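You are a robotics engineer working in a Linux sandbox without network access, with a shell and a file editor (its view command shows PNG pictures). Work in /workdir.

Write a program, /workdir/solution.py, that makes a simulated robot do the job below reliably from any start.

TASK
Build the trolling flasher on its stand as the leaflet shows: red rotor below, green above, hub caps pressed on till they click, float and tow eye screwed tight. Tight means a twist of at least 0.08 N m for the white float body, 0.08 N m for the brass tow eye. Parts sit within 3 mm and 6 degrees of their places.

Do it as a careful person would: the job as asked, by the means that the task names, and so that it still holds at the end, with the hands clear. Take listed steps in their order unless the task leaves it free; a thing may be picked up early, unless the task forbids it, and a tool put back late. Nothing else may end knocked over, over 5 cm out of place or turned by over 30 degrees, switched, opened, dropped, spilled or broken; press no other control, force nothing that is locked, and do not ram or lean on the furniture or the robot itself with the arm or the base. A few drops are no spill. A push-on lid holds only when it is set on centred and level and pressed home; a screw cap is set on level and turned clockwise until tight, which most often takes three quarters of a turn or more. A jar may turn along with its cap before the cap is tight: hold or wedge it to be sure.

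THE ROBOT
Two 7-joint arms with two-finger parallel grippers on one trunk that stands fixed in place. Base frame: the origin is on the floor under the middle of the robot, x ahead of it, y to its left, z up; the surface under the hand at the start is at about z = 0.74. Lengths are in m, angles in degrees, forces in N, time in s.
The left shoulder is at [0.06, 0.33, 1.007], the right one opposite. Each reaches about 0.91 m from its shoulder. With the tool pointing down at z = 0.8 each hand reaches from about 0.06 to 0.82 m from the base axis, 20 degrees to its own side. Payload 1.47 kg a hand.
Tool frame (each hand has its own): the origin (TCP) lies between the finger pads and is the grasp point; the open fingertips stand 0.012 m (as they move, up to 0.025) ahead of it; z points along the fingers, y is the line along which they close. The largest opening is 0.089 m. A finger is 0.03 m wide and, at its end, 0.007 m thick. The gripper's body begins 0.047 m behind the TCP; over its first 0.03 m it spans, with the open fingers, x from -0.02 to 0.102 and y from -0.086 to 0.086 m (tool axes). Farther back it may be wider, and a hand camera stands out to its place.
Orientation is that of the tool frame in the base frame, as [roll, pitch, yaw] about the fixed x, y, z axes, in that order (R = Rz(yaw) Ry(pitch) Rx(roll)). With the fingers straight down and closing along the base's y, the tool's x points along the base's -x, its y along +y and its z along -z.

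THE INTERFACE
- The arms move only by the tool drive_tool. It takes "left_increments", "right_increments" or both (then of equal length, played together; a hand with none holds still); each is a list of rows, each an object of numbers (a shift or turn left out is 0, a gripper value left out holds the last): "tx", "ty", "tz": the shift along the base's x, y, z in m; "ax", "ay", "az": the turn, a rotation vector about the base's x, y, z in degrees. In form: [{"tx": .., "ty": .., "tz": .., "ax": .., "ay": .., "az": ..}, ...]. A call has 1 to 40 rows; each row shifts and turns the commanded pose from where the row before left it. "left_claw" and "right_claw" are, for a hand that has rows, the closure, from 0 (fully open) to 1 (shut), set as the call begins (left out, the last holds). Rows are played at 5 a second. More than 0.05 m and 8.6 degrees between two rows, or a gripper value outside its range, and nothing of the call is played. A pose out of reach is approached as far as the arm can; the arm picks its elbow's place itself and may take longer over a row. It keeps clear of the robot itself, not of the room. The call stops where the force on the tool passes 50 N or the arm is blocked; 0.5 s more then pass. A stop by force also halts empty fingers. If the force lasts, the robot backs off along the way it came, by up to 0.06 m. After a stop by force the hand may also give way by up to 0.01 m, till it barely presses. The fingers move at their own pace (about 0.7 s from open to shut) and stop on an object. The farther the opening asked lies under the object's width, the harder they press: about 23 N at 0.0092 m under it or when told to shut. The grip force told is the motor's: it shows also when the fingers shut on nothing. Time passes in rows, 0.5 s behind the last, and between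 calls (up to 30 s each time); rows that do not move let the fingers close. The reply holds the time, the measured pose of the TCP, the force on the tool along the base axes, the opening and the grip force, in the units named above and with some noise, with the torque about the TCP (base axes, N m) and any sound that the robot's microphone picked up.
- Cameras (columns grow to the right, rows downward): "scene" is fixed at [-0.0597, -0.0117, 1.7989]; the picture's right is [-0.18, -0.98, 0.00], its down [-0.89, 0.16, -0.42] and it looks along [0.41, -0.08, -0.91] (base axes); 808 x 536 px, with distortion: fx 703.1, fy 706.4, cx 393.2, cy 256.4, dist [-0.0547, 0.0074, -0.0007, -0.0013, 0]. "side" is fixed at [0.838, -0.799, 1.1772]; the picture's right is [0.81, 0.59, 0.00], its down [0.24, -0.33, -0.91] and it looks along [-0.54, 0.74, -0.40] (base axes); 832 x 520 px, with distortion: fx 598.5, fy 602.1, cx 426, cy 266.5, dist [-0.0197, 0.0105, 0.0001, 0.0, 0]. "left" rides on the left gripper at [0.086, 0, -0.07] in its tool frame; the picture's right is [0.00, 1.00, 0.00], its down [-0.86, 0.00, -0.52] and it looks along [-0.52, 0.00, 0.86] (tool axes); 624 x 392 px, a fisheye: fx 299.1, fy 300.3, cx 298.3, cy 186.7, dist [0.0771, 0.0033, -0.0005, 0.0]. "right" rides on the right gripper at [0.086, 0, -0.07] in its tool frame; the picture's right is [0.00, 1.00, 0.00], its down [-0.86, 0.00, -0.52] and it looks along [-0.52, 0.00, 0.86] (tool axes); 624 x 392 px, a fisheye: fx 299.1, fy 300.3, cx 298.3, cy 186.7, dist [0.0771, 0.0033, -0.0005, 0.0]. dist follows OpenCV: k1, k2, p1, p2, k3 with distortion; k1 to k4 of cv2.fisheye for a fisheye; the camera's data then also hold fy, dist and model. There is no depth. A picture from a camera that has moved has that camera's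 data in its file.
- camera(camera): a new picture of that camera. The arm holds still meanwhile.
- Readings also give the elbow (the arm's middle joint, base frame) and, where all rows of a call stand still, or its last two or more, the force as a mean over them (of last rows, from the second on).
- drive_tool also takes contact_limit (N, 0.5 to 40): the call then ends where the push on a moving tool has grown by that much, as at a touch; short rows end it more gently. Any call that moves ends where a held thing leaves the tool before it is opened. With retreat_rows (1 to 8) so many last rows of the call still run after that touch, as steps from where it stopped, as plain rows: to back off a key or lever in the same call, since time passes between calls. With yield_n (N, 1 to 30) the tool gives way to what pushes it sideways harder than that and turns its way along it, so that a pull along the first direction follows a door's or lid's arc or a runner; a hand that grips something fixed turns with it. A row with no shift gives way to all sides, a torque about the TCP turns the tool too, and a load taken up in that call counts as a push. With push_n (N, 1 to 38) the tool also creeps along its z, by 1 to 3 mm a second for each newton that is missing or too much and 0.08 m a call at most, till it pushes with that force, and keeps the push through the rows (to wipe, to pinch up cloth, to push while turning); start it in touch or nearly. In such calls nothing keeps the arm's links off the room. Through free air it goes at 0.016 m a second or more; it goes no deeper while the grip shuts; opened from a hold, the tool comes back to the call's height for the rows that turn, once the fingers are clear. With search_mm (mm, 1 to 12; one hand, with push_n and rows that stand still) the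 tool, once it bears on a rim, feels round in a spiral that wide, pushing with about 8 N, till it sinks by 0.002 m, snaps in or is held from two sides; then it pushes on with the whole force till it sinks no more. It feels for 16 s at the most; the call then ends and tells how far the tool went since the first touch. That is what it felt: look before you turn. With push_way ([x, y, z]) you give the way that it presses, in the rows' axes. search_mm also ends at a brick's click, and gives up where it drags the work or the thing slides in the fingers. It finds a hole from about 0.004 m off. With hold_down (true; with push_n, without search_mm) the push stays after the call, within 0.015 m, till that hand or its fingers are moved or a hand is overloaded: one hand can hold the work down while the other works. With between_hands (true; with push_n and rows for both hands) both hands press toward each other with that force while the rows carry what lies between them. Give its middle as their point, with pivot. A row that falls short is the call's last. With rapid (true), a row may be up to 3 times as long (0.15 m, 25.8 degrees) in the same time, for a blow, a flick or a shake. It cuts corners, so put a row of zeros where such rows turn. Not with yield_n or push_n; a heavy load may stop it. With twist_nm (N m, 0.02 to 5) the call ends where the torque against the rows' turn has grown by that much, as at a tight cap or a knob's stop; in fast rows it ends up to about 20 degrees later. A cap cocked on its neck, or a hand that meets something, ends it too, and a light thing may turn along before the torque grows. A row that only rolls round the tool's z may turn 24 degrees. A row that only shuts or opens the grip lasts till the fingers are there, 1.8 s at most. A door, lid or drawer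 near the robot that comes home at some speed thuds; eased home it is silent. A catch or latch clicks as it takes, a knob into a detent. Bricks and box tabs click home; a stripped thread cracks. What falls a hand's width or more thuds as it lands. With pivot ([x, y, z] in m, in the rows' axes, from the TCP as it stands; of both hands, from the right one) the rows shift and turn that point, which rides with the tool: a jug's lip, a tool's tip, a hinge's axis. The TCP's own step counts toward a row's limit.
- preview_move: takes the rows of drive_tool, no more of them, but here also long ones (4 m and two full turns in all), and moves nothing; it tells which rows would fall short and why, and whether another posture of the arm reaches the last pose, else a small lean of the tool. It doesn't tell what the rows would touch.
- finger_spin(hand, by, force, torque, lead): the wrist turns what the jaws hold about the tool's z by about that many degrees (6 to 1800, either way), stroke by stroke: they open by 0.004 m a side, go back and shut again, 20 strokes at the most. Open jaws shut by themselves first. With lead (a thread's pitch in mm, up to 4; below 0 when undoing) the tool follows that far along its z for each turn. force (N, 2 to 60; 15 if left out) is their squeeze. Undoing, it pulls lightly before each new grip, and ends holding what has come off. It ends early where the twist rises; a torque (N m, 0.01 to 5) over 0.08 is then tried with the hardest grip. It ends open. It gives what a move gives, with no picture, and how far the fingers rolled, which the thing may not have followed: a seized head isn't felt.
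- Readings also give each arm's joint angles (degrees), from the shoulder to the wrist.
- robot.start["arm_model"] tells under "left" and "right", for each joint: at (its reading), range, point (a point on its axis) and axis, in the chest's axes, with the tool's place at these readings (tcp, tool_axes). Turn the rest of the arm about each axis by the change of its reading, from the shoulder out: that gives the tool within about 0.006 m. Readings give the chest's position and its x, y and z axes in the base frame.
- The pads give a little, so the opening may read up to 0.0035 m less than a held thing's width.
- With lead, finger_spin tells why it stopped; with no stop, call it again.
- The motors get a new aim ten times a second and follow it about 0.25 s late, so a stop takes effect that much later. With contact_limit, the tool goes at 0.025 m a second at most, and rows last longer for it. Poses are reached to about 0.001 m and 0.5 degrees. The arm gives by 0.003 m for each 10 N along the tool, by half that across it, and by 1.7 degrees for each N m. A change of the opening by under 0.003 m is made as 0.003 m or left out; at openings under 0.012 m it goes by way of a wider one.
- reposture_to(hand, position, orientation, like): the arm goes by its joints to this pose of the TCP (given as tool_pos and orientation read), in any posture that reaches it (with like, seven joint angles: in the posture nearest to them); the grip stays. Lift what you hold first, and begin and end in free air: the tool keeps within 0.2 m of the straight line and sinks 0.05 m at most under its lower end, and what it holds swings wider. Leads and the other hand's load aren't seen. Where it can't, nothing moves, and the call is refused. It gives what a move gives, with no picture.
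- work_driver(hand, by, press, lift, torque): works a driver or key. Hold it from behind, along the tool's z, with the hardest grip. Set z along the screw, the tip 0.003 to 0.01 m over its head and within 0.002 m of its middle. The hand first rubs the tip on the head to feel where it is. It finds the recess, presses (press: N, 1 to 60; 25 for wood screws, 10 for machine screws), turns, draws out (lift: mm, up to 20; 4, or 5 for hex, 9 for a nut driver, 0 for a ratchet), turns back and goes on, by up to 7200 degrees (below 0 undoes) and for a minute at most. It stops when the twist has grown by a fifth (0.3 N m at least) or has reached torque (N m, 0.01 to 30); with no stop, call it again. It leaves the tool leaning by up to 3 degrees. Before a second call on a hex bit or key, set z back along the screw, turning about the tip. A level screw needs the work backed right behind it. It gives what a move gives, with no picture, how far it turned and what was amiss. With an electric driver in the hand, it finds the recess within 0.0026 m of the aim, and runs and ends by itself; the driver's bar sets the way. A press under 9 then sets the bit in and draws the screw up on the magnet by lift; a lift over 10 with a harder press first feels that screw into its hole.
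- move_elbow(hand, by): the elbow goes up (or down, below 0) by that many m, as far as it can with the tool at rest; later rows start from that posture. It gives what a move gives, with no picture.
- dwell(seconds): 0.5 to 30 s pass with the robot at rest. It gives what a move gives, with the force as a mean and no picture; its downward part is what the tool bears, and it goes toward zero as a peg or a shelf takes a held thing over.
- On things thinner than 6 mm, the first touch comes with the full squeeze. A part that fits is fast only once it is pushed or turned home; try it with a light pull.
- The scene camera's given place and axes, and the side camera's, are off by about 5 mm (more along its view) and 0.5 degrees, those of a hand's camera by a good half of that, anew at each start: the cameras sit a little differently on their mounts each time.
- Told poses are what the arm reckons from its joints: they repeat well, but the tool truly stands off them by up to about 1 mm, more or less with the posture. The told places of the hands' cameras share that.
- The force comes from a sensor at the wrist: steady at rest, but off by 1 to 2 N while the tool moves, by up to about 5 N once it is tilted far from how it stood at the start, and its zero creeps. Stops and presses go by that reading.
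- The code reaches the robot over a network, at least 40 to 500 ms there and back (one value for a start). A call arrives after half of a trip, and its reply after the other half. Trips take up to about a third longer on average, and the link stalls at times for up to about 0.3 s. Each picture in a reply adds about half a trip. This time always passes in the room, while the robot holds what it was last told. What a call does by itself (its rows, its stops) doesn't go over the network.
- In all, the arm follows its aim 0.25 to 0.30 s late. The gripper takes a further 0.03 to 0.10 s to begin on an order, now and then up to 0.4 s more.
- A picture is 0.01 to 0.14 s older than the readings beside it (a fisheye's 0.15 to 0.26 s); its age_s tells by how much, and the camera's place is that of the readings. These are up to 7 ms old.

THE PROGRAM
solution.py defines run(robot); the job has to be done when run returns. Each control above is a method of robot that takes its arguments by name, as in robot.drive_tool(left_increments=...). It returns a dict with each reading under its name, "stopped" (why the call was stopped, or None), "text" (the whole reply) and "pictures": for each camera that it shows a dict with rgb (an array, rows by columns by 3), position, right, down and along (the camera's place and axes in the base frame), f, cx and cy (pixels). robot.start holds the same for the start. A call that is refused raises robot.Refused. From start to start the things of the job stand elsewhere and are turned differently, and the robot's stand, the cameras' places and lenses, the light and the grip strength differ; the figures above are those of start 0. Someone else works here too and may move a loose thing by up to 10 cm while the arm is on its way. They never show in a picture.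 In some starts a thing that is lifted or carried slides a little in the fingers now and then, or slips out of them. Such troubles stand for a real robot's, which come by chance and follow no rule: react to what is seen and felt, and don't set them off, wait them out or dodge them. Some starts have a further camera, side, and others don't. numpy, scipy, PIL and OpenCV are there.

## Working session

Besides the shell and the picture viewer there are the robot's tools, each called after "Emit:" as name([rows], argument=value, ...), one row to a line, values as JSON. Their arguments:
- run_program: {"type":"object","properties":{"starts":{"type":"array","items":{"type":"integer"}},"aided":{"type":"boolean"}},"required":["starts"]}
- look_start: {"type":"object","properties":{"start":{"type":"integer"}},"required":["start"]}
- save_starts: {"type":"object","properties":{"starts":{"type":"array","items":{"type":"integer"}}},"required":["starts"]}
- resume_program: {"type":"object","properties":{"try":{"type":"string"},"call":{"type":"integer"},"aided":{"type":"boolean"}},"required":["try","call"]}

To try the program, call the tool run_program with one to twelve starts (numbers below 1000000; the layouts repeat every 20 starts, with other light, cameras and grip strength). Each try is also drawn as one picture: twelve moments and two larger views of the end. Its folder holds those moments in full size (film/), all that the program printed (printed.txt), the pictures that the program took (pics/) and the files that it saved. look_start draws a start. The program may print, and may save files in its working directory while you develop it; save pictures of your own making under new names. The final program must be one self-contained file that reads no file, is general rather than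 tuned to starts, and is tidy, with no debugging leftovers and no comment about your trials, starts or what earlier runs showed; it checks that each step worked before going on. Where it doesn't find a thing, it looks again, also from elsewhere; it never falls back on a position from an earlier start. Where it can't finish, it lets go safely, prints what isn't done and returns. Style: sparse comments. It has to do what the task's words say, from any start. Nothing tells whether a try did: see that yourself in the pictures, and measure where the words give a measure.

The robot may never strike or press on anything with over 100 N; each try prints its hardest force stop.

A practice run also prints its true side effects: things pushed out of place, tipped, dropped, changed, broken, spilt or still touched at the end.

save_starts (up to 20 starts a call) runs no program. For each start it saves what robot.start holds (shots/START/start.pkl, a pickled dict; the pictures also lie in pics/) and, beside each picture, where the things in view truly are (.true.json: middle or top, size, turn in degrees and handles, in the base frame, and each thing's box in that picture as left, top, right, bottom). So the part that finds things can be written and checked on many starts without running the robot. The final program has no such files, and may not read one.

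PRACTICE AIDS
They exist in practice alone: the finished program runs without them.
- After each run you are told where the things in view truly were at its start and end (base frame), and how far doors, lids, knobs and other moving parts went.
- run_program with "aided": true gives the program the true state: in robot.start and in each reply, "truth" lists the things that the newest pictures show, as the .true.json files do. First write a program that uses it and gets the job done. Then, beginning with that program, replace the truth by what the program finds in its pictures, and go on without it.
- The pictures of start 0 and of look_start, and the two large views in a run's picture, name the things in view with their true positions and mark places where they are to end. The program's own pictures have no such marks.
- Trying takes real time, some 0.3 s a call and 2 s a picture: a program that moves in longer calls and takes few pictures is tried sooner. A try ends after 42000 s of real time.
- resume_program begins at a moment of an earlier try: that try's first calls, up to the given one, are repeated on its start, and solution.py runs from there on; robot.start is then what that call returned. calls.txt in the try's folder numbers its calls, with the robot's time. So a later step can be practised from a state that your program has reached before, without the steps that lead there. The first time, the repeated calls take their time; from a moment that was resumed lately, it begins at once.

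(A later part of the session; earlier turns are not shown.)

```bash
cd /workdir && cat src/d_view.py src/e_fit.py src/f_find.py
```

```text
# ------------------------------------------------------------------ vision

LUMA_CHROMA = np.array([[0.3, 0.5, 0.2], [1.0, -1.0, 0.0], [0.35, 0.35, -0.7]], np.float32)


# Colours as lines in the plane of log(red / green) and log(blue / green), with the mat's colour as the reference.
MAT_TINT = np.array([-0.14, -0.16, 4.58], np.float32)
TINTS = {MAT: [(-0.16, -0.16), (-0.1, -0.16)],
         GREY: [(0.02, -0.02), (0.12, -0.15)],
         WOOD: [(0.18, -0.3), (0.28, -0.43)],
         GREEN: [(-0.27, -0.3), (-1.2, -0.75), (-0.6, -1.2), (-0.2, -0.45)],
         RED: [(0.6, -0.12), (1.6, -0.25), (1.4, -0.7), (0.75, -0.25)],
         PINK: [(0.38, 0.02), (0.8, 0.22), (1.5, 0.55)],
         GOLD: [(0.15, -0.7), (0.2, -1.7), (0.48, -1.5), (0.33, -0.7)],
         ORANGE: [(0.5, -0.5), (0.8, -0.9)]}


def tint_table():
    grid = np.stack(np.meshgrid(*[(np.arange(256) - 128) / 64] * 2, indexing='ij'), -1)
    far = np.full((256, 256, HOLE + 1), 99.0)
    for colour, line in TINTS.items():
        for a, b in itertools.pairwise(np.array(line)):
            s = np.clip((grid - a) @ (b - a) / norm(b - a) ** 2, 0, 1)
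            far[..., colour] = np.minimum(far[..., colour], np.linalg.norm(grid - a - s[..., None] * (b - a), axis=2))
    share = np.exp((far.min(2, keepdims=True) - far) / 0.025)
    return (share / share.sum(2, keepdims=True)).astype(np.float32)


TINT_TABLE = tint_table()


def tints(rgb):
    log = np.log(cv2.GaussianBlur(rgb.astype(np.float32), (0, 0), 0.6) + 8)
    return np.dstack([log[..., 0] - log[..., 1], log[..., 2] - log[..., 1], log[..., 1]])


def colour_cast(pictures):
    t = np.vstack([tints(p['rgb'])[::4, ::4].reshape(-1, 3) for p in pictures])
    mat = (t[:, 0] < -0.04) & (t[:, 0] > -0.35) & (np.abs(t[:, 1] + 0.16) < 0.15) & (t[:, 2] > 3.8)
    return np.median(t[mat], 0) - MAT_TINT if mat.sum() > 200 else np.zeros(3, np.float32)


def sample(image, uv):
    flat = uv.reshape(-1, 1, 2).astype(np.float32)
    flat = np.pad(flat, ((0, -len(flat) % 64), (0, 0), (0, 0))).reshape(-1, 64, 2)
    out = cv2.remap(image, flat, None, cv2.INTER_LINEAR, borderMode=cv2.BORDER_REPLICATE)
    return out.reshape(-1, *image.shape[2:])[:uv.size // 2].reshape(*uv.shape[:-1], *image.shape[2:])


class View:
    """A picture with the camera's pose. `hands` and `blockers` are (shape, pose) pairs known to stand in it."""

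    def __init__(self, picture, cast=0.0):
        axes = np.array([picture['right'], picture['down'], picture['along']], float).T
        self.T = pose(Rotation.from_matrix(axes).as_matrix(), picture['position'])
        self.focal = np.array([picture['f'], picture['fy']], float)
        self.centre = np.array([picture['cx'], picture['cy']], float)
        self.dist = np.array(picture['dist'], float)
        self.fisheye = picture['model'] == 'fisheye'
        self.rgb = np.asarray(picture['rgb'])
        self.size = np.array(self.rgb.shape[1::-1])
        self.signal = cv2.GaussianBlur(self.rgb.astype(np.float32), (0, 0), 0.5) @ LUMA_CHROMA.T
        self.cast, self.hands, self.blockers = cast, [], []
        self.claimed = np.zeros(self.rgb.shape[:2], np.uint16)

    def codes(self):
        t = tints(self.rgb) - self.cast
        return np.clip(t * [64, 64, 255 / 0.4] + [128.5, 128.5, -3.6 * 255 / 0.4], 0, 255).astype(np.uint8)

    def share(self, colours, at=...):
        """How far pixels belong to the colours."""
        a, b, light = np.moveaxis(self.codes[at], -1, 0)
        pale = np.equal(colours, PALE)
        return TINT_TABLE[a, b, np.where(pale, GREY, colours)] * np.where(pale, light / np.float32(255), 1)

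    def free(self, colours, at=...):
        return self.claimed[at] >> colours & 1 == 0

    @property
    def eye(self):
        return self.T[:3, 3]

    def stretch(self, t):
        k, s = self.dist, t * t
        if self.fisheye:
            return 1 + s * (k[0] + s * (k[1] + s * (k[2] + s * k[3])))
        return 1 + s * (k[0] + s * k[1])

    def project(self, points):
        q = (points - self.eye) @ self.T[:3, :3]
        r = np.hypot(q[..., 0], q[..., 1]) + 1e-12
        t = np.arctan2(r, q[..., 2])
        t = np.minimum(t, 1.6) if self.fisheye else np.tan(np.minimum(t, 1.0))
        return q[..., :2] * (t * self.stretch(t) / r)[..., None] * self.focal + self.centre

    def rays(self, uv):
        xy = (np.asarray(uv, float) - self.centre) / self.focal
        r = np.hypot(xy[..., 0], xy[..., 1]) + 1e-12
        t = r
        for _ in range(10):
            t = r / self.stretch(t)
        t = t if self.fisheye else np.arctan(t)
        return np.concatenate([xy * (np.sin(t) / r)[..., None], np.cos(t)[..., None]], -1) @ self.T[:3, :3].T

    def on_level(self, uv, z):
        ray = self.rays(uv)
        return self.eye + ray * ((z - self.eye[2]) / np.minimum(ray[..., 2], -1e-3))[..., None]

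    def shows(self, points, margin=3, sunk=0.8 * MM):
        uv = self.project(points)
        ok = ((uv > margin) & (uv < self.size - 1 - margin)).all(-1)
        for shape, T in self.hands + self.blockers:
            eye, local = apply(inv(T), self.eye), apply(inv(T), points)
            near = ok & (np.linalg.norm(np.cross(unit(local - eye), shape.middle - eye), axis=1) < shape.radius)
            if near.any():
                ok[near] = ~shape.hides(eye, local[near], -sunk)
        return ok

    def cover(self, shape, T, samples=1500):
        """Pixels that the shape covers, its colour there, and the area (square mm) that each stands for."""
        uv = self.project(apply(T, shape.vertices))
        size = norm(apply(T, shape.middle) - self.eye) / self.focal[0]
        step = max(1, round(shape.radius / size / math.sqrt(samples)))
        low, high = np.maximum(uv.min(0) - 2, 0) // step * step, np.minimum(uv.max(0) + 3, self.size)
        uv = np.mgrid[int(low[0]):max(int(high[0]), int(low[0])):step, int(low[1]):max(int(high[1]), int(low[1])):step]
        uv = uv.reshape(2, -1).T
        rays = self.rays(uv)
        depths = shape.depths(apply(inv(T), self.eye), rays @ T[:3, :3])
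        i = np.flatnonzero(np.isfinite(depths.min(1)))
        i = i[self.shows(self.eye + rays[i] * depths[i].min(1)[:, None])]
        return uv[i], shape.colours[depths[i].argmin(1)], (step * size / MM) ** 2

    def agreement(self, uv, colours):
        u, v = np.clip(uv[..., 0], 0, self.size[0] - 1), np.clip(uv[..., 1], 0, self.size[1] - 1)
        counts = self.free(colours, (v, u)) & (u == uv[..., 0]) & (v == uv[..., 1])
        return counts * (2 * self.share(colours, (v, u)) - 1)

    def claim(self, shape, T):
        """Marks the shape's pixels as explained."""
        for vertices, colour in shape.solids:
            points = apply(T, vertices)
            if ((points - self.eye) @ self.T[:3, 2]).min() > 0.01:
                mask = np.zeros(self.rgb.shape[:2], np.uint8)
                hull = cv2.convexHull(self.project(points).round().astype(np.int32))
                cv2.polylines(cv2.fillConvexPoly(mask, hull, 1), [hull], True, 1, 4)
                for c in {PINK: (PINK, RED), GREY: (GREY, PALE), ORANGE: (ORANGE, GOLD)}.get(colour, (colour,)):
                    self.claimed[mask > 0] |= 1 << c


class Outline:
    """The edges of a shape that a view shows, and where the picture has them."""

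    def __init__(self, view, shape, T):
        eye = apply(inv(T), view.eye)
        ray = unit(shape.edge - eye)
        f1, f2 = (ray * shape.n1).sum(1), (ray * shape.n2).sum(1)
        limb = f1 * f2 < 0
        i = np.flatnonzero(limb | (shape.sharp & (np.maximum(f1, f2) < -0.12)))
        i = i[np.abs((ray[i] * shape.along[i]).sum(1)) < 0.95]
        i = i[~shape.hides(eye, shape.edge[i])]
        self.possible = shape.weight[i].sum()
        i = i[view.shows(apply(T, shape.edge[i]))]
        side = unit(np.cross(shape.along[i], ray[i]))
        side *= np.where((side * (shape.n1[i] + shape.n2[i])).sum(1) < 0, -1, 1)[:, None]
        self.view, self.index = view, i
        self.points, self.side = shape.edge[i], side
        self.colour, self.weight = shape.edge_colour[i], shape.weight[i]
        self.outer = limb[i] & ~shape.hides(eye, self.points + side * 0.7 * MM, 1.0)
        self.uv = view.project(apply(T, self.points))
        self.tangent = unit(view.project(apply(T, self.points + shape.along[i] * 0.1 * MM)) - self.uv)
        self.across = self.tangent[:, ::-1] * [1, -1]
        step = ((view.project(apply(T, self.points + side * 0.1 * MM)) - self.uv) * self.across).sum(1)
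        self.across *= np.sign(step)[:, None]
        self.scale = np.abs(step) / (0.1 * MM)

    def measure(self, reach):
        """Sets each point's offset (pixels) to the likeliest edge within reach, and that edge's strength."""
        s = np.arange(-reach - 1.5, reach + 1.6, 0.5)
        line = self.uv[:, None] + self.across[:, None] * s[:, None]
        colours = sum(sample(self.view.signal, line + k * self.tangent[:, None]) for k in (-1, 0, 1)) / 3
        slope = np.linalg.norm(colours[:, 3:] - colours[:, :-3], axis=2) / (0.4 + colours[:, 2:-1, 0] / 200)
        s = (s[3:] + s[:-3])[1:-1] / 2
        before, here, after = slope[:, :-2], slope[:, 1:-1], slope[:, 2:]
        merit = np.where((here >= before) & (here > after), np.sqrt(here), 0) * np.exp(-(s / reach) ** 2)
        k = merit.argmax(1)
        n = np.arange(len(k))
        a, b, c = before[n, k], here[n, k], after[n, k]
        self.offset = s[k] + np.clip(0.25 * (a - c) / np.minimum(a - 2 * b + c, -1e-6), -0.3, 0.3)
        self.strength = np.where(merit[n, k] > 0, np.clip((b - 3) / 15, 0, 1), 0)

    def search(self, reach):
        """Sets the offsets by the one shift of the whole outline that lays it best on edges."""
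        s = np.arange(-1.5 * reach - 2, 1.5 * reach + 2.1, 0.5)
        colours = sample(self.view.signal, self.uv[:, None] + self.across[:, None] * s[:, None])
        slope = np.linalg.norm(colours[:, 3:] - colours[:, :-3], axis=2) / (0.4 + colours[:, 2:-1, 0] / 200)
        shifts = np.mgrid[-reach:reach + 1, -reach:reach + 1].reshape(2, -1).T
        offsets = shifts @ self.across.T
        found = np.clip((slope - 3) / 15, 0, 1)[np.arange(len(slope)), ((offsets - s[0] - 0.5) * 2).astype(int)]
        merit = found @ (self.weight * np.where(self.outer | (self.colour == HOLE), 1, 0.5))
        best = (merit * (1 - 0.1 * (shifts ** 2).sum(1) / reach ** 2)).argmax()
        self.offset, self.strength = offsets[best], found[best]



def refine(shape, T, views, reaches=(6, 4, 3, 2, 2), slack=(20, 20, 20, 40, 40, 40), axes=None, play=0.0,
           pivot=None, inner=0.6):
    """Moves the pose until the shape's edges lie on those of the pictures.

    `slack` is how far (mm, degrees) it may be off, along and about `axes`;
    `play` is how far (mm) the cameras may disagree with each other.
    """
    start, count = T, len(views)
    pivot = shape.middle if pivot is None else pivot
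    A = np.kron(np.eye(2), np.eye(3) if axes is None else axes)
    prior = A @ np.diag(1 / (np.array(slack) * np.repeat([MM, np.pi / 180], 3)) ** 2) @ A.T
    offsets = np.zeros((count, 3))
    for reach in reaches:
        middle = apply(T, pivot)
        rows, misses, weights = [], [], []
        for k, view in enumerate(views):
            line = Outline(view, shape, shifted(T, offsets[k]))
            if len(line.uv) < 4:
                continue
            (line.search if reach > 6 else line.measure)(reach)
            side = line.side @ T[:3, :3].T
            J = np.zeros((len(side), 6 + 3 * count))
            J[:, :3] = J[:, 6 + 3 * k:9 + 3 * k] = side
            J[:, 3:6] = np.cross(apply(T, line.points) - middle, side)
            rows.append(J * line.scale[:, None])
            misses.append(line.offset)
            weights.append(line.weight * line.strength * np.where(line.outer, 1.0, inner))
        if not rows:
            break
        J, miss, weight = np.vstack(rows), np.concatenate(misses), np.concatenate(weights)
        P = np.eye(6 + 3 * count) / (max(play, 1e-3) * MM) ** 2
        P[:6, :6] = prior
        away = np.r_[middle - apply(start, pivot), np.radians(turn_of(T @ inv(start))), offsets.ravel()]
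        x = np.zeros(len(P))
        for width in (0.6, 0.3, 0.2):
            w = weight / (1 + ((miss - J @ x) / (width * reach)) ** 2) ** 2 / 0.8 ** 2
            x = np.linalg.solve((J.T * w) @ J + P, (J.T * w) @ miss - P @ away)
        T = shifted(turned(T, turn(np.degrees(x[3:6])), middle), x[:3])
        offsets += x[6:].reshape(-1, 3)
    return T, offsets


MOUNT = pose(Rotation.from_euler('xyz', [-31.14, 0, 90], degrees=True).as_matrix(), [0.0863, 0, -0.0705])
KNUCKLES = Shape([(box((-20, 20), (-90, 90), (-47, -21)), GREY)], spacing=20)


def calibrate(pictures, opening):
    """Where a hand's camera truly sits in the tool frame, from the open fingers in its pictures."""
    view = View(dict(pictures[0], rgb=np.mean([p['rgb'] for p in pictures], 0)))
    view.T, view.blockers = MOUNT, [(KNUCKLES, np.eye(4))]
    fingers = finger_shape(opening)
    line = Outline(view, fingers, np.eye(4))
    points, across = line.points[line.outer][::2], line.across[line.outer][::2]
    best = np.zeros(3)
    for step, probe in ((2 * MM, 4), (0.5 * MM, 1.5)):
        shifts = best + step * box(*[range(-4, 5)] * 3)
        uv = view.project(points + shifts[:, None])
        contrast = sample(view.signal, uv + probe * across)[..., 0] - sample(view.signal, uv - probe * across)[..., 0]
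        best = shifts[contrast.clip(-5, 15).mean(1).argmax()]
    T = refine(fingers, pose(None, best), [view], (3, 2, 2, 1.5), (3, 3, 3, 0.25, 0.25, 0.25), pivot=view.eye, inner=0)[0]
    return inv(T) @ MOUNT


# ----------------------------------------------------------- finding parts

TABLE = 0.74


def orientations(axes, spins, period=360, along=Z):
    """Rotations that point `along` all round the sphere, each with several turns about it."""
    k = np.arange(axes)
    tilt, azimuth = np.arccos(1 - 2 * k / (axes - 1)), k * 2.39996
    spin = Rotation.from_rotvec(np.outer(np.arange(spins) * period / spins, Z), degrees=True).as_matrix()
    R = Rotation.from_euler('yz', np.c_[tilt, azimuth]).as_matrix()[:, None] @ spin
    return R.reshape(-1, 3, 3) @ (np.eye(3) if along is Z else swing(along, Z))


SIGHTS = orientations(120, 1)[:, :, 2]


class Kind:
    """A sort of part.

    `core` (mm) is the middle of its thickest piece, which has the colour `colour` and looks `girth` mm thick.
    It repeats itself every `spin` degrees about its z (0: round) and lies at rest with one of `ups` upward.
    """

    def __init__(self, name, shape, colour, core, girth, turns, spin, ups):
        self.name, self.shape, self.colour = name, shape, colour
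        self.sort = name.split()[-1]
        self.core, self.girth, self.turns, self.spin, self.ups = np.array(core) * MM, girth, turns, spin, ups
        probes = []
        for c in set(shape.colours):
            skin = shape.skin[shape.skin[:, 6] == c]
            skin = skin[np.lexsort(np.round(skin[:, [0, 3, 4, 5]].T / [[0.001], [0.7], [0.7], [0.7]]))]
            probes.append(skin[np.unique(np.linspace(0, len(skin) - 1, 56).astype(int))])
            probes[-1][:, 7] *= skin[:, 7].sum() / probes[-1][:, 7].sum() / MM ** 2 * (0.5 if c == PALE else 1)
        probes = np.vstack(probes)
        self.probes, self.probe_colours = probes[:, :3] - self.core, probes[:, 6].astype(int)
        self.probe_areas = np.array([np.maximum(probes[:, 3:6] @ sight, 0) * probes[:, 7]
                                     * ~shape.hides(sight, probes[:, :3]) for sight in SIGHTS])
        height = {'vane': 11, 'hub': 11.5, 'cap': 1.5}.get(self.sort)
        self.flip = height and pose(turn(X * 180), Z * height * MM)


class Thing:
    def __init__(self, kind, T, lie='free', merit=0.0):
        self.kind, self.shape, self.T, self.lie, self.merit = kind, kind.shape, T, lie, merit

    @property
    def core(self):
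        return apply(self.T, self.kind.core)


VANE_TURNS, DISC_TURNS = orientations(260, 12, along=X), orientations(60, 1)
KINDS = {kind.name: kind for kind in [
    Kind('keel', KEEL, GOLD, (0, 0, 16), (4, 20), orientations(150, 8, 180), 180, (Z, X, Y)),
    Kind('bead', BEAD, PINK, (0, 0, 6), (3, 10), DISC_TURNS, 0, (Z, X)),
    Kind('float', FLOAT, PALE, (0, 0, 25), (8, 20), orientations(500, 1), 0, (Z,)),
    Kind('eye', EYE, GOLD, (0, 0, 17), (2.4, 16), orientations(80, 6, 180), 180, (Z, unit([0, 0.97, -0.22]))),
    *[kind for name, colour in (('red', RED), ('green', GREEN)) for kind in (
        Kind(name + ' hub', hub_shape(colour), colour, (0, 0, 7), (7, 34), DISC_TURNS, 90, (Z, -Z)),
        Kind(name + ' cap', cap_shape(colour), colour, (0, 0, 2), (7, 28), DISC_TURNS, 0, (Z, -Z)),
        Kind(name + ' vane', vane_shape(colour), colour, (1.5, 0, 4), (3, 13), VANE_TURNS, 360, ()))]]}


def judge(shape, T, views, offsets=None):
    """How well the pictures bear a pose out.

    Gives a merit, the shares of its colours and of its edges that are there, and the edges' part of the merit.
    """
    sums = np.full(4, 1e-6)
    for k, view in enumerate(views):
        S = T if offsets is None else shifted(T, offsets[k])
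        uv, colours, area = view.cover(shape, S)
        weight = area * np.where(colours == PALE, 0.5, 1)
        sums[:2] += view.agreement(uv, colours) @ weight, weight.sum()
        line = Outline(view, shape, S)
        if len(line.uv) > 3:
            line.measure(2)
            weight = line.weight * shape.spacing * np.where(line.outer | (line.colour == HOLE), 1, 0.5)
            sums[2:] += (line.strength * np.exp(-(line.offset / 0.9) ** 2)) @ weight, weight.sum()
    agree, area, found, length = sums / len(views)
    return agree + 3 * (found - 0.4 * length), (1 + agree / area) / 2, found / length, found - 0.4 * length


def rough_merit(kind, R, core, views, room):
    """Colour agreement for many poses at once, given by rotation and place of the core."""
    points = core[:, None] + kind.probes @ R.transpose(0, 2, 1)
    merit = 0
    for view in views:
        areas = kind.probe_areas[((view.eye - core.mean(0)) @ R @ SIGHTS.T).argmax(1)]
        merit = merit + (view.agreement((view.project(points) + 0.5).astype(int), kind.probe_colours) * areas).sum(1)
    merit = merit / len(views)
    sunk = np.maximum(0, -room.support(points[:, ::2]).min(1) / MM - 2)
    return merit - np.abs(merit) * np.minimum(0.04 * sunk, 1)


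def guesses(kind, core, views, room, R, count, flat=False):
    """Distinct poses near a place that the colours speak for, starting from the rotations R."""
    rng, found = np.random.default_rng(0), []
    merit = rough_merit(kind, R, np.tile(core, (len(R), 1)), views, room)
    while len(found) < count and merit.max() > -1e9:
        best, place = R[merit.argmax()], core
        alike = R[:, :, 2] @ best[:, 2] > 0.85
        if kind.spin > 90:
            side = R[:, :, 0] @ best[:, 0]
            alike &= (np.abs(side) if kind.spin == 180 else side) > 0.85
        merit[alike] = -np.inf
        for size in (1, 1, 0.7, 0.5, 0.3, 0.2):
            steps = rng.normal(size=(40, 6)) * size * (np.arange(40) > 0)[:, None] * ((0, 0, 1, 1, 1, 0) if flat else 1)
            tried = Rotation.from_rotvec(steps[:, :3] * 8, degrees=True).as_matrix() @ best
            places = place + steps[:, 3:] * 2.5 * MM
            value = rough_merit(kind, tried, places, views, room)
            best, place = tried[value.argmax()], places[value.argmax()]
        found.append((value.max(), kind, pose(best, place - best @ kind.core), 'flat' if flat else 'free'))
    return found


def candidates(kind, core, views, room):
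    """Rough poses of a part near a place: lying anyhow, flat on a support, or in a socket."""
    lowest = ((kind.shape.vertices - kind.core) @ kind.turns[:, 2].T).min(0) + core[2]
    found = guesses(kind, core, views, room, kind.turns[lowest > min(TABLE - 0.015, np.quantile(lowest, 0.8))], 6)
    for up, level in itertools.product(kind.ups, room.LEVELS):
        height = level - ((kind.shape.vertices - kind.core) @ up).min()
        if abs(height - core[2]) < 0.014:
            yaws = [0] if kind.spin <= 90 and abs(up[2]) == 1 else range(0, 360, 12)
            R = np.array([turn(Z * yaw) @ swing(up, Z) for yaw in yaws])
            found += guesses(kind, np.r_[core[:2], height], views, room, R, 1, flat=True)
    seats = [T for T in room.seats(kind) if norm(apply(T, kind.core) - core) < 0.014]
    return found, [(kind, T, 'seated') for T in seats]


def best_spin(kind, T, views):
    """A hub's turn about its axis: where its four holes are darkest."""
    spins = np.arange(0, 90, 3.0)
    a = np.radians(spins[:, None] + 90 * np.arange(4)).ravel()
    up = (views[0].eye - T[:3, 3]) @ T[:3, 2] > 0
    points = apply(T, np.c_[HOLE_RADIUS * np.cos(a), HOLE_RADIUS * np.sin(a), np.full(len(a), 0.0115 * up)])
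    light = 0
    for view in views:
        seen = view.shows(points) & ~kind.shape.hides(apply(inv(T), view.eye), apply(inv(T), points))
        value = np.log(sample(view.signal, view.project(points))[:, 0] + 8)
        if seen.any():
            light = light + np.where(seen, value - value[seen].mean(), 0)
    light = np.broadcast_to(light, len(a)).reshape(-1, 4).sum(1)
    return T @ pose(turn(Z * spins[sum(np.roll(light, k) for k in range(-3, 4)).argmin()]))


SLACKS = {'free': (5, 5, 5, 20, 20, 20), 'flat': (5, 5, 0.3, 0.2, 0.2, 20), 'seated': (3, 3, 0.4, 1.5, 1.5, 4)}


def settle(kind, T, lie, views, room):
    """Fits a rough pose closely. A pose that is at rest counts for more, one that floats or sinks in for less."""
    T = refine(kind.shape, T, views, (4, 3, 2), SLACKS[lie], play=0.7)[0]
    if kind.spin == 90:
        T = best_spin(kind, T, views)
    T, offsets = refine(kind.shape, T, views, (2.5, 2, 2), SLACKS[lie], play=0.7)
    merit, colours, edges, _ = judge(kind.shape, T, views, offsets)
    clear = 0 if lie == 'seated' else room.support(apply(T, kind.shape.cloud)).min() / MM
    merit *= (1 if lie == 'free' else 1.06) - np.clip(0.04 * (abs(clear) - 1.5), 0, 0.15 if clear > 0 else 0.9)
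    return Thing(kind, T, lie, merit if colours > 0.7 and edges > 0.3 else 0)


def identify(kinds, core, views, room, known=None):
    """The kind and pose that explain the pictures best near a place."""
    rough, poses = [], [(known.kind, known.T, known.lie)] if known else []
    for kind in kinds:
        found, seated = candidates(kind, core, views, room)
        rough += found
        poses += seated
    rough.sort(key=lambda r: -r[0])
    rough = [r[1:] for r in rough if r[0] >= rough[0][0] - 0.3 * abs(rough[0][0])]
    poses += [r for r in rough if r[2] == 'free'][:4] + [r for r in rough if r[2] == 'flat'][:3]
    best = max((settle(*p, views, room) for p in poses), key=lambda thing: thing.merit)
    if best.kind.flip is None:
        return best
    return max(best, settle(best.kind, best.T @ best.kind.flip, 'free', views, room), key=lambda thing: thing.merit)


def views_of(point, views, count=5):
    seeing = [v for v in views if v.shows(point[None], 10, 8 * MM)[0]]
    return sorted(seeing, key=lambda v: norm(v.eye - point))[:count]


def patches(colour, views, allowed):
    """Middles and half widths (mm) of the unexplained patches of a colour, widest first."""
    depth = []
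    for view in views:
        share = view.share(colour) + (view.share(ORANGE) if colour == PALE else 0)
        mask = cv2.morphologyEx(((share > 0.5) & view.free(colour)).astype(np.uint8), cv2.MORPH_CLOSE, np.ones((3, 3)))
        depth.append(cv2.GaussianBlur(cv2.distanceTransform(mask, cv2.DIST_L2, 5), (0, 0), 1))

    def width(points):
        widths = np.full((len(views), len(points)), np.nan)
        for view, d, row in zip(views, depth, widths):
            far = np.linalg.norm(points - view.eye, axis=1)
            if far.min() < 0.45:
                seen = view.shows(points, 6) & (far < 0.45)
                row[seen] = (sample(d, view.project(points)) * far / view.focal[0] / MM)[seen]
        count = np.isfinite(widths).sum(0)
        return np.where(count > 1, (np.nansum(np.sqrt(widths), 0) / np.maximum(count, 1)) ** 2, 0)

    found = []
    for view, d in zip(views, depth):
        v, u = np.nonzero((d == cv2.dilate(d, np.ones((15, 15)))) & (d > (6 if colour == PALE else 2)))
        rough = view.on_level(np.c_[u, v], TABLE + 0.015)
        for k in np.flatnonzero(allowed(rough) & (np.linalg.norm(rough - view.eye, axis=1) < 0.42)):
            if any(norm(np.cross(p - view.eye, unit(rough[k] - view.eye))) < (w + 3) * MM for p, w in found):
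                continue
            points = view.on_level(np.c_[u, v][k], TABLE + np.arange(3, 60, 3) * MM)
            points = points[width(points).argmax()] + 2 * MM * box(*[range(-2, 3)] * 3)
            widths = width(points)
            if widths.max() > 2.4 and allowed(points[widths.argmax()][None])[0]:
                found.append((points[widths.argmax()], widths.max()))
    return sorted(found, key=lambda f: -f[1])


def find_things(kinds, views, room):
    things = []
    for view in views:
        uv = np.moveaxis(np.indices(view.size[::-1] // 4)[::-1], 0, -1) * 4 + 2
        outside = cv2.resize(1 - room.allows(view.on_level(uv, TABLE)).astype(np.uint16), view.size.tolist(),
                             interpolation=cv2.INTER_NEAREST)
        view.claimed |= outside << PALE
    for colour in (RED, GREEN, PINK, PALE, GOLD):
        tried = []
        while any(kind.colour == colour for kind in kinds):
            before = len(things)
            for core, width in patches(colour, views, room.allows):
                fitting = [k for k in kinds if k.colour == colour and k.girth[0] < width < k.girth[1]]
                near = views_of(core, views)
                taken = any(t.shape.distance(apply(inv(t.T), core[None]))[0] < 2 * MM for t in things)
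                if not fitting or len(near) < 2 or taken or any(norm(core - p) < 5 * MM for p in tried):
                    continue
                tried.append(core)
                thing = identify(fitting, core, near, room)
                if thing.merit > 60:
                    things.append(thing)
                    for view in views:
                        view.claim(thing.shape, thing.T)
            if len(things) == before:
                break
    return things
```

```bash
cd /workdir && cat src/g_room.py src/h_arm.py src/i_hand.py
```

```text
# ---------------------------------------------------------------- the room

class Ground:
    """The table seen from above, as several pictures show it together."""

    CELL, CORNER, SIZE = 0.004, np.array([0.1, -0.8]), (225, 425)

    def __init__(self, views):
        self.xy = np.moveaxis(np.indices(self.SIZE), 0, -1) * self.CELL + self.CORNER
        points = np.dstack([self.xy, np.full(self.SIZE, TABLE + 0.008)]).reshape(-1, 3)
        seen = np.zeros((len(points), 3), np.float32)
        for view in views:
            uv = view.project(points).round().astype(int)
            ok = ((uv >= 0) & (uv < view.size)).all(1)
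            if view.fisheye:
                ok &= np.linalg.norm(points - view.eye, axis=1) < 0.55
            seen[ok] += view.share(np.array([MAT, WOOD, GREY]), (uv[ok, 1:], uv[ok, :1]))
        mat, wood, grey = np.moveaxis(seen.reshape(*self.SIZE, 3), -1, 0)
        self.wood = (wood > 0.5) & (wood > mat)
        self.mat = (mat > 0.5) & (mat > 0.15 * grey) & ~self.wood
        self.grey = (grey > 0.5) & ~self.mat & ~self.wood

    @classmethod
    def cells(cls, points):
        i = np.clip(((points[..., :2] - cls.CORNER) / cls.CELL + 0.5).astype(int), 0, np.array(cls.SIZE) - 1)
        return i[..., 0], i[..., 1]

    def local(self, T):
        return np.moveaxis((self.xy - T[:2, 3]) @ T[:2, :2], -1, 0)

    def match(self, inside, outside, x, y, yaws):
        """Best pose of a rectangle that is filled with one thing and bordered by another, and how well it fits."""
        half = int((math.hypot(max(np.abs(x)), y) + 0.03) / self.CELL)
        grid = np.moveaxis(np.mgrid[-half:half + 1, -half:half + 1], 0, -1) * self.CELL
        best = (-1, None)
        for yaw in yaws:
            a, b = np.moveaxis(grid @ turn(Z * yaw)[:2, :2], -1, 0)
            out = np.maximum(np.maximum(x[0] - a, a - x[1]), np.abs(b) - y)
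            fit = 0
            for image, kernel in ((inside, (out < 0) & (out > -0.04)), (outside, (out > 0) & (out < 0.02) & (a < x[2]))):
                fit = fit + cv2.filter2D(image.astype(np.float32), -1, kernel / kernel.sum() / 2,
                                         borderType=cv2.BORDER_CONSTANT)
            i = np.unravel_index(fit.argmax(), fit.shape)
            if fit[i] > best[0]:
                best = (fit[i], pose(turn(Z * yaw), [*self.xy[i], TABLE]))
        return best

    def trays(self):
        found, wood = [], self.wood.copy()
        for _ in range(2):
            fit, T = self.match(wood, self.mat, (-0.115, 0.115, 1), 0.13, range(-42, 43, 6))
            a, b = self.local(T)
            wood[(np.abs(a) < 0.14) & (np.abs(b) < 0.15)] = False
            if fit > 0.55:
                found.append(T)
        return sorted(found, key=lambda T: -T[1, 3])

    def stand(self):
        fit, T = self.match(self.grey, self.mat | self.wood, (-0.06, 0.06, 1), 0.06, range(0, 90, 6))
        return T if fit > 0.7 else None

    def heights(self):
        """Height map of the tall things round the work: leaflet, bin and wall."""
        clear = cv2.morphologyEx((self.mat | self.wood).astype(np.uint8), cv2.MORPH_OPEN, np.ones((4, 4)))
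        clear = cv2.morphologyEx(clear, cv2.MORPH_CLOSE, np.ones((38, 38)), borderValue=0)
        middle = np.median(self.xy[self.wood & (self.xy[..., 0] < 0.75)][:, 0])
        height = np.where((cv2.dilate(1 - clear, np.ones((7, 7))) > 0) & (self.xy[..., 0] > middle), 0.12, 0)
        fit, leaflet = self.match(self.grey & (self.xy[..., 0] > middle), self.mat, (0, 0.06, 0.02), 0.21,
                                  range(-24, 25, 2))
        a, b = self.local(leaflet)
        zone = (a > -0.03) & (a < 0.3) & (np.abs(b) < 0.26)
        height[zone] = np.where(np.abs(b) < 0.225, np.clip((a + 0.006) * 1.73, 0, 0.29), 0)[zone]
        left = self.xy[0, np.flatnonzero(clear.sum(0) > 10).max(), 1]
        height[self.xy[..., 1] > left + 0.01] = 2
        clear[(a > -0.005) & (np.abs(b) < 0.225)] = 0
        return TABLE + height, clear > 0


def fit_flat(shape, T, views, turns):
    """Fits a thing that stands on the table, trying each of the turns that its outline leaves open."""
    near, fits = views_of(T[:3, 3], views, 6), []
    for a in turns:
        S, offsets = refine(shape, T @ pose(turn(Z * a)), near, (6, 4, 3, 2), (8, 8, 0.02, 0.01, 0.01, 8), play=0.7)
        fits.append((judge(shape, S, near, offsets)[3], pose(turn(Z * heading(S[:3, 0])), [*S[:2, 3], TABLE])))
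    return max(fits, key=lambda fit: fit[0])


class Room:
    """The table with the trays and the stand that parts lie on, and the tall things round it."""

    LEVELS = TABLE + np.array([0, 12, 24]) * MM

    def __init__(self, ground):
        self.heights, self.open = ground.heights()
        self.trays, self.stand = [], None

    def fit_trays(self, places, views):
        fits = [[fit_flat(shape, T, views, (0, 180)) for shape in (TRAY, KEEL_TRAY)] for T in places]
        gains = [holder[0] - plain[0] for plain, holder in fits]
        self.trays = [(KEEL_TRAY, fit[1][1]) if gain == max(gains) else (TRAY, fit[0][1]) for fit, gain in zip(fits, gains)]

    @property
    def fixtures(self):
        return self.trays + ([] if self.stand is None else [(STAND, self.stand)])

    def allows(self, points):
        return self.open[Ground.cells(points)]

    def above(self, points):
        """Roughly how far the points are from the table and the tall things."""
        height = self.heights[Ground.cells(points)]
        return (points[..., 2] - height) * np.where(height > TABLE, 0.5, 1)

    def support(self, points):
        """How far the points are from what parts lie on."""
        flat = points.reshape(-1, 3)
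        d = flat[:, 2] - TABLE
        for shape, T in self.fixtures if d.min() < 0.06 else ():
            local = apply(inv(T), flat)
            near = (np.abs(local - shape.middle) < shape.half + 0.025).all(1)
            if near.any():
                d[near] = np.minimum(d[near], shape.distance(local[near]))
        return d.reshape(points.shape[:-1])

    def distance(self, points):
        return np.minimum(self.above(points), self.support(points))

    def seats(self, kind):
        """Poses in which a part stands in a socket."""
        if kind.sort == 'vane':
            return [T @ seat @ pose(turn(Z * a)) for _, T in self.trays for seat in RACK_SEATS for a in (0, 180)]
        return [T @ KEEL_SEAT for shape, T in self.trays if shape is KEEL_TRAY and kind.sort == 'keel']


# -------------------------------------------------------------------- arms

HOME = np.array([0, 0, 0, 110, 0, 70, 0.0])
DOWN = np.diag([-1.0, 1.0, -1.0])


def lean_and_yaw(R):
    """Splits tool orientations into a lean from straight down (rotation vector) and a yaw."""
    z = R[..., 2]
    axis = np.cross(-Z, z)
    lean = unit(axis + 1e-9 * X) * np.degrees(np.arctan2(np.linalg.norm(axis, axis=-1), -z[..., 2]))[..., None]
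    upright = Rotation.from_rotvec(-lean, degrees=True).as_matrix() @ R @ DOWN
    return lean, np.degrees(np.arctan2(upright[..., 1, 0], upright[..., 0, 0]))


class Chain:
    """Kinematics of one arm, for many postures at once."""

    def __init__(self, model, chest):
        self.at, self.range = np.array(model['at']), np.array(model['range'])
        self.axes = unit(np.array(model['axis'])) @ chest[:3, :3].T
        self.points = apply(chest, np.array(model['point']))
        self.tool = chest @ pose(Rotation.from_matrix(np.array(model['tool_axes']).T).as_matrix(), model['tcp'])
        self.skew = np.array([np.cross(np.eye(3), a) for a in self.axes])
        self.shoulder = self.points[0]
        T, _, axes = self.forward(HOME[None])
        self.home_azimuth = heading(T[0, :3, 3] - self.shoulder)
        self.home_yaw = lean_and_yaw(T[0, :3, :3])[1]
        self.sense = np.sign(axes[0, [0, 6], 2])

    def forward(self, q):
        a = np.radians(q - self.at)[..., None, None]
        turns = np.eye(3) + np.sin(a) * self.skew + (1 - np.cos(a)) * (self.skew @ self.skew)
        R, p = np.broadcast_to(np.eye(3), (len(q), 3, 3)), np.zeros((len(q), 3))
        points, axes = np.empty((len(q), 7, 3)), np.empty((len(q), 7, 3))
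        for i in range(7):
            points[:, i], axes[:, i] = R @ self.points[i] + p, R @ self.axes[i]
            R = R @ turns[:, i]
            p = points[:, i] - R @ self.points[i]
        T = np.zeros((len(q), 4, 4))
        T[:, :3, :3], T[:, :3, 3], T[:, 3, 3] = R @ self.tool[:3, :3], R @ self.tool[:3, 3] + p, 1
        return T, points, axes

    def azimuth(self, T):
        wrist = T[..., :3, 3] - 0.22 * T[..., :3, 2] - self.shoulder
        return np.degrees(np.arctan2(wrist[..., 1], wrist[..., 0]))

    def roll(self, T):
        """Yaw of the tool from the middle of the wrist's range."""
        return wrap(lean_and_yaw(T[..., :3, :3])[1] - self.home_yaw - self.azimuth(T) + self.home_azimuth)

    def descend(self, q, goals):
        pull = np.array([0, 0, 2e-5, 0, 3e-6, 0, 0])
        for _ in range(18):
            T, points, axes = self.forward(q)
            miss = np.c_[goals[:, :3, 3] - T[:, :3, 3],
                         0.2 * Rotation.from_matrix(goals[:, :3, :3] @ T[:, :3, :3].transpose(0, 2, 1)).as_rotvec()]
            J = np.concatenate([np.cross(axes, T[:, None, :3, 3] - points), 0.2 * axes], 2)
            H = J @ J.transpose(0, 2, 1) + np.diag(pull + 1e-4)
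            step = np.linalg.solve(H, J @ miss[..., None] - (10 * pull * np.radians(q))[..., None])[..., 0]
            q = q + np.degrees(step) * np.minimum(1, 0.5 / (np.abs(step).max(1, keepdims=True) + 1e-9))
            q = np.c_[np.clip(q, *self.range.T)[:, :6], wrap(q[:, 6])]
        room = np.minimum(q - self.range[:, 0], self.range[:, 1] - q)
        cost = 2 * (np.maximum(0, 1 - room / [45, 45, 45, 25, 45, 45, 45]) ** 2).sum(1) + (q[:, 4] / 110) ** 2
        cost += 0.4 * np.maximum(0, 1 - np.abs(q[:, 5]) / 25) + np.maximum(0, 1 - q[:, 3] / 60) ** 2 * 8
        bad = (np.linalg.norm(miss, axis=1) > 0.005) | (room.min(1) < 9) | (q[:, 3] < 30)
        return q, np.where(bad, np.inf, cost)

    def solve(self, goals):
        """Elbow-up postures for the tool poses, and a cost for each (infinite where out of reach)."""
        seed = np.tile(HOME, (len(goals), 1))
        seed[:, 0] = self.sense[0] * wrap(self.azimuth(goals) - self.home_azimuth)
        seed[:, 6] = self.sense[1] * self.roll(goals)
        q, cost = self.descend(seed, goals)
        twisted = np.flatnonzero(np.abs(q[:, 4]) > 90)
        if len(twisted):
            seed = q[twisted] * [1, 1, 1, 1, 1, -1, 1] - np.sign(q[twisted, 4:5]) * [0, 0, 0, 0, 180, 0, 180]
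            other, other_cost = self.descend(seed, goals[twisted])
            better = other_cost < cost[twisted]
            q[twisted[better]], cost[twisted[better]] = other[better], other_cost[better]
        return q, cost

    def posture(self, T):
        q, cost = self.solve(T[None])
        return q[0] if np.isfinite(cost[0]) else None

    def balls(self, q):
        """Middles of the balls (of BALL_RADII) that stand for the arm and its gripper."""
        (T,), (p,), (axes,) = self.forward(q[None])
        forearm = axes[4] * np.sign(axes[4] @ (p[4] - p[3]))
        return np.vstack([(p[1] + p[2]) / 2, p[2], p[3], p[4] - np.outer([0.32, 0.24, 0.16, 0.08, 0], forearm),
                          apply(T, [[0, 0, -0.25], [0, 0, -0.17], [0, 0, -0.08], [0, 0, -0.01], [0.086, 0, -0.075]])])


BALL_RADII = np.array([70, 80, 85, 70, 65, 65, 70, 70, 55, 50, 90, 50, 30]) * MM
ARM_BALLS = np.arange(len(BALL_RADII)) < 8


OPEN = 88.9
STILL = [{}]


class Setback(Exception):
    """Something went wrong that another attempt may mend."""


def line(A, B, step, degrees=6.0):
    far, turned_by = gap(A, B)
    count = max(1, math.ceil(max(far / step, turned_by / degrees) - 1e-6))
    return [between(A, B, (k + 1) / count) for k in range(count)]


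def backed(T, distance):
    return shifted(T, -distance * T[:3, 2])


class Hand:
    """One arm with its gripper and camera. Openings are in mm."""

    def __init__(self, rig, name, chain):
        self.rig, self.name, self.chain = rig, name, chain
        self.mount, self.cast, self.bias = None, None, np.zeros(3)
        self.held = self.grip = self.width = None

    def read(self, reply):
        R = Rotation.from_euler('xyz', reply[self.name + '_orientation'], degrees=True).as_matrix()
        self.told = pose(R, reply[self.name + '_tool_pos'])
        self.q = np.array(reply[self.name + '_joint angles'])
        self.opening = reply[self.name + '_opening'] / MM
        self.force = np.array(reply[self.name + '_wrist_force'])
        self.moment = np.array(reply[self.name + '_moment'])

    @property
    def T(self):
        """The tool's pose, as its camera's data have it."""
        return shifted(self.told, self.bias)

    @property
    def other(self):
        return self.rig.hands[OTHER[self.name]]

    @property
    def load(self):
        """The held part, as a list of (shape, pose in the tool frame)."""
        return [(self.held.shape, self.grip)] if self.held else []

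    def stance(self, T=None, q=None, opening=None):
        return Stance(self.chain, self.T if T is None else T, self.q if q is None else q,
                      self.opening if opening is None else opening, self.load)

    def call(self, name, **arguments):
        reply = self.rig.call(name, **arguments)
        for hand in (self, self.other):
            if hand.held and (hand.opening < hand.width - 4.5 or hand is self and 'left the' in (reply['stopped'] or '')):
                kind, hand.held = hand.held, None
                raise Setback(f'the {kind.name} slipped out of the fingers')
        return reply

    def drive(self, poses, opening=None, rest=0, **options):
        """Goes through the poses. Returns why it was stopped, if it was."""
        poses = [self.T, *poses]
        rows = [dict(zip(('tx', 'ty', 'tz', 'ax', 'ay', 'az'), np.r_[B[:3, 3] - A[:3, 3], turn_of(B @ inv(A))].tolist()))
                for A, B in itertools.pairwise(poses)] + STILL * rest
        if opening is not None:
            options[self.name + '_claw'] = float(np.clip(1 - opening / OPEN, 0, 1))
        for k in range(0, len(rows), 40):
            stopped = self.call('drive_tool', **{self.name + '_increments': rows[k:k + 40]}, **options)['stopped']
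            if stopped:
                note('stopped', self.name, stopped, self.force)
                return stopped
        return None

    def glide(self, goal, opening=None):
        """A straight move through free air."""
        if self.drive(line(self.T, goal, 0.025, 8), opening) or gap(self.T, goal)[0] > 0.006:
            raise Setback(f'the {self.name} arm was held up')

    def close_in(self, goal, within=0.45 * MM, free=None):
        """Corrects the small errors that the joints leave, except along the direction `free`."""
        for _ in range(4):
            miss = goal[:3, 3] - self.T[:3, 3]
            if norm(miss if free is None else np.cross(miss, free)) < within and gap(self.T, goal)[1] < 0.6:
                return
            self.drive([between(self.T, goal, 0.85)])

    def jaws(self, opening):
        self.drive([], opening, rest=1)

    def reposture(self, T, q):
        T = shifted(T, -self.bias)
        angles = Rotation.from_matrix(T[:3, :3]).as_euler('xyz', degrees=True)
        reply = self.call('reposture_to', hand=self.name, position=T[:3, 3].tolist(), orientation=angles.tolist(),
                          like=q.tolist())
        if np.abs(self.q - q).max() > 12: note('posture off', self.q, q)
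        if reply['stopped']:
            raise Setback(f'the {self.name} arm was held up')

    def look(self):
        picture = self.rig.robot.camera(camera=self.name)['pictures'][self.name]
        if self.mount is None:
            self.mount, self.cast = calibrate([picture], self.opening + 0.8), colour_cast([picture])
        view = View(picture, self.cast)
        tool = view.T @ inv(MOUNT)
        self.bias = tool[:3, 3] - self.told[:3, 3]
        view.T, view.hand = tool @ self.mount, self
        view.hands = gripper(tool, self.opening + 0.8)[:2] + gripper(self.other.T, self.other.opening + 0.8)
        return view


class Rig:
    def __init__(self, robot):
        self.robot, start = robot, robot.start
        chest = pose(Rotation.from_matrix(np.array(start['chest axes']).T).as_matrix(), start['chest position'])
        self.hands = {name: Hand(self, name, Chain(start['arm_model'][name], chest)) for name in HANDS}
        for hand in self.hands.values():
            hand.read(start)

    def call(self, name, **arguments):
        reply = getattr(self.robot, name)(**arguments)
        for hand in self.hands.values():
            hand.read(reply)
        return reply


# --------------------------------------------------------- keeping clear

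BALL_SIDES = unit([[0, 0, -1], [0.87, 0, -0.5], [0, 1, -0.1], [0.7, 0.7, -0.2], [0, -1, -0.3]])


def apart(these, those, reach):
    """Least distance between two lists of (shape, pose), up to `reach`."""
    if not those:
        return reach
    middles, radii = np.array([apply(T, s.middle) for s, T in those]), np.array([s.radius for s, _ in those])
    for shape, T in these:
        back = inv(T)
        outside = np.linalg.norm(np.maximum(np.abs(apply(back, middles) - shape.middle) - shape.half, 0), axis=1)
        for k in np.flatnonzero(outside < radii + reach):
            other, S = those[k][0], back @ those[k][1]
            reach = other.nearest(apply(inv(S), shape.vertices), shape.nearest(apply(S, other.cloud), reach))
    return reach


class Stance:
    """The room that an arm takes up, with its gripper and what that holds."""

    def __init__(self, chain, T, q, opening, load=()):
        self.bodies = gripper(T, opening) + [(shape, T @ grip) for shape, grip in load]
        self.balls = chain.balls(q)


class Space:
    """What a hand has to keep clear of: the room, some bodies, and stances of the other arm."""

    def __init__(self, room, bodies, others=()):
        self.room, self.bodies, self.others = room, bodies, others

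    def of_bodies(self, bodies, reach):
        for shape, T in bodies:
            reach = min(reach, self.room.distance(apply(T, shape.cloud)).min())
        return apart(bodies, self.bodies, reach) if reach > -MM else reach

    def of_arms(self, stance, reach):
        points = stance.balls[ARM_BALLS, None] + (BALL_RADII[ARM_BALLS, None, None] + 0.01) * BALL_SIDES
        reach = min(reach, self.room.above(points).min())
        for other in self.others:
            gaps = np.linalg.norm(stance.balls[:, None] - other.balls, axis=2) - BALL_RADII[:, None] - BALL_RADII
            reach = min(reach, gaps[ARM_BALLS[:, None] | ARM_BALLS].min())
        return reach

    def clearance(self, stance, reach=0.012):
        reach = self.of_arms(stance, reach)
        for other in self.others:
            reach = apart(stance.bodies, other.bodies, reach + 0.006) - 0.006 if reach > -MM else reach
        return self.of_bodies(stance.bodies, reach) if reach > -MM else reach

    def route(self, hand, goal, start=None):
        """Legs to the goal: (pose, None) for a straight move, (pose, joint angles) for a move by the joints."""
        A, qa = (hand.T, hand.q) if start is None else start
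        qb = hand.chain.posture(goal)
        if qb is None:
            return None
        ends = self.clearance(hand.stance(A, qa)), self.clearance(hand.stance(goal, qb))
        if ends[1] < MM:
            return None

        def straight(P, Q, q, margin):
            return all(self.clearance(hand.stance(T, q)) > margin for T in line(P, Q, 0.012))

        def swung(qp, qq, margin):
            count = int(np.abs((qq - qp) * [1, 1, 1, 1, 0.6, 0.6, 0.4]).max() / 2.5) + 3
            qs = qp + np.linspace(0, 1, count)[:, None] * (qq - qp)
            poses = hand.chain.forward(qs)[0]
            if poses[:, 2, 3].min() < min(poses[0, 2, 3], poses[-1, 2, 3]) - 0.04:
                return False
            order = np.argsort(np.arange(1, count - 1) * 0.618 % 1) + 1
            return all(self.clearance(hand.stance(poses[k], qs[k])) > margin for k in order)

        far, turned_by = gap(A, goal)
        if far < 0.08 and turned_by < 30 and np.abs(qa - qb).max() < 45 and straight(A, goal, qb, min(ends) - 2 * MM):
            return [(goal, None)]
        tops = np.r_[0, max(A[2, 3], goal[2, 3]) + np.array([0, 0.03, 0.06, 0.1, 0.14, 0.19])]
        for top in tops:
            P, Q = (shifted(T, Z * max(0, top - T[2, 3])) for T in (A, goal))
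            qs, costs = hand.chain.solve(np.array([A, P, Q]))
            qp = qa + (qs[1] - qs[0] if np.abs(qs[1] - qs[0]).max() < 60 else 0)
            if (np.isfinite(costs[1:][P[2, 3] == A[2, 3]:]).all() and np.abs(qs[2] - qb).max() < 60
                    and swung(qp, qs[2], 0.0095) and straight(A, P, qa, min(ends[0], 0.004) - MM)
                    and straight(goal, Q, qb, min(ends[1], 0.008) - MM)):
                return [(P, None)] * (P[2, 3] > A[2, 3] + 0.002) + [(Q, qs[2])] + [(goal, None)] * (Q[2, 3] > goal[2, 3] + 0.002)
        return None
```

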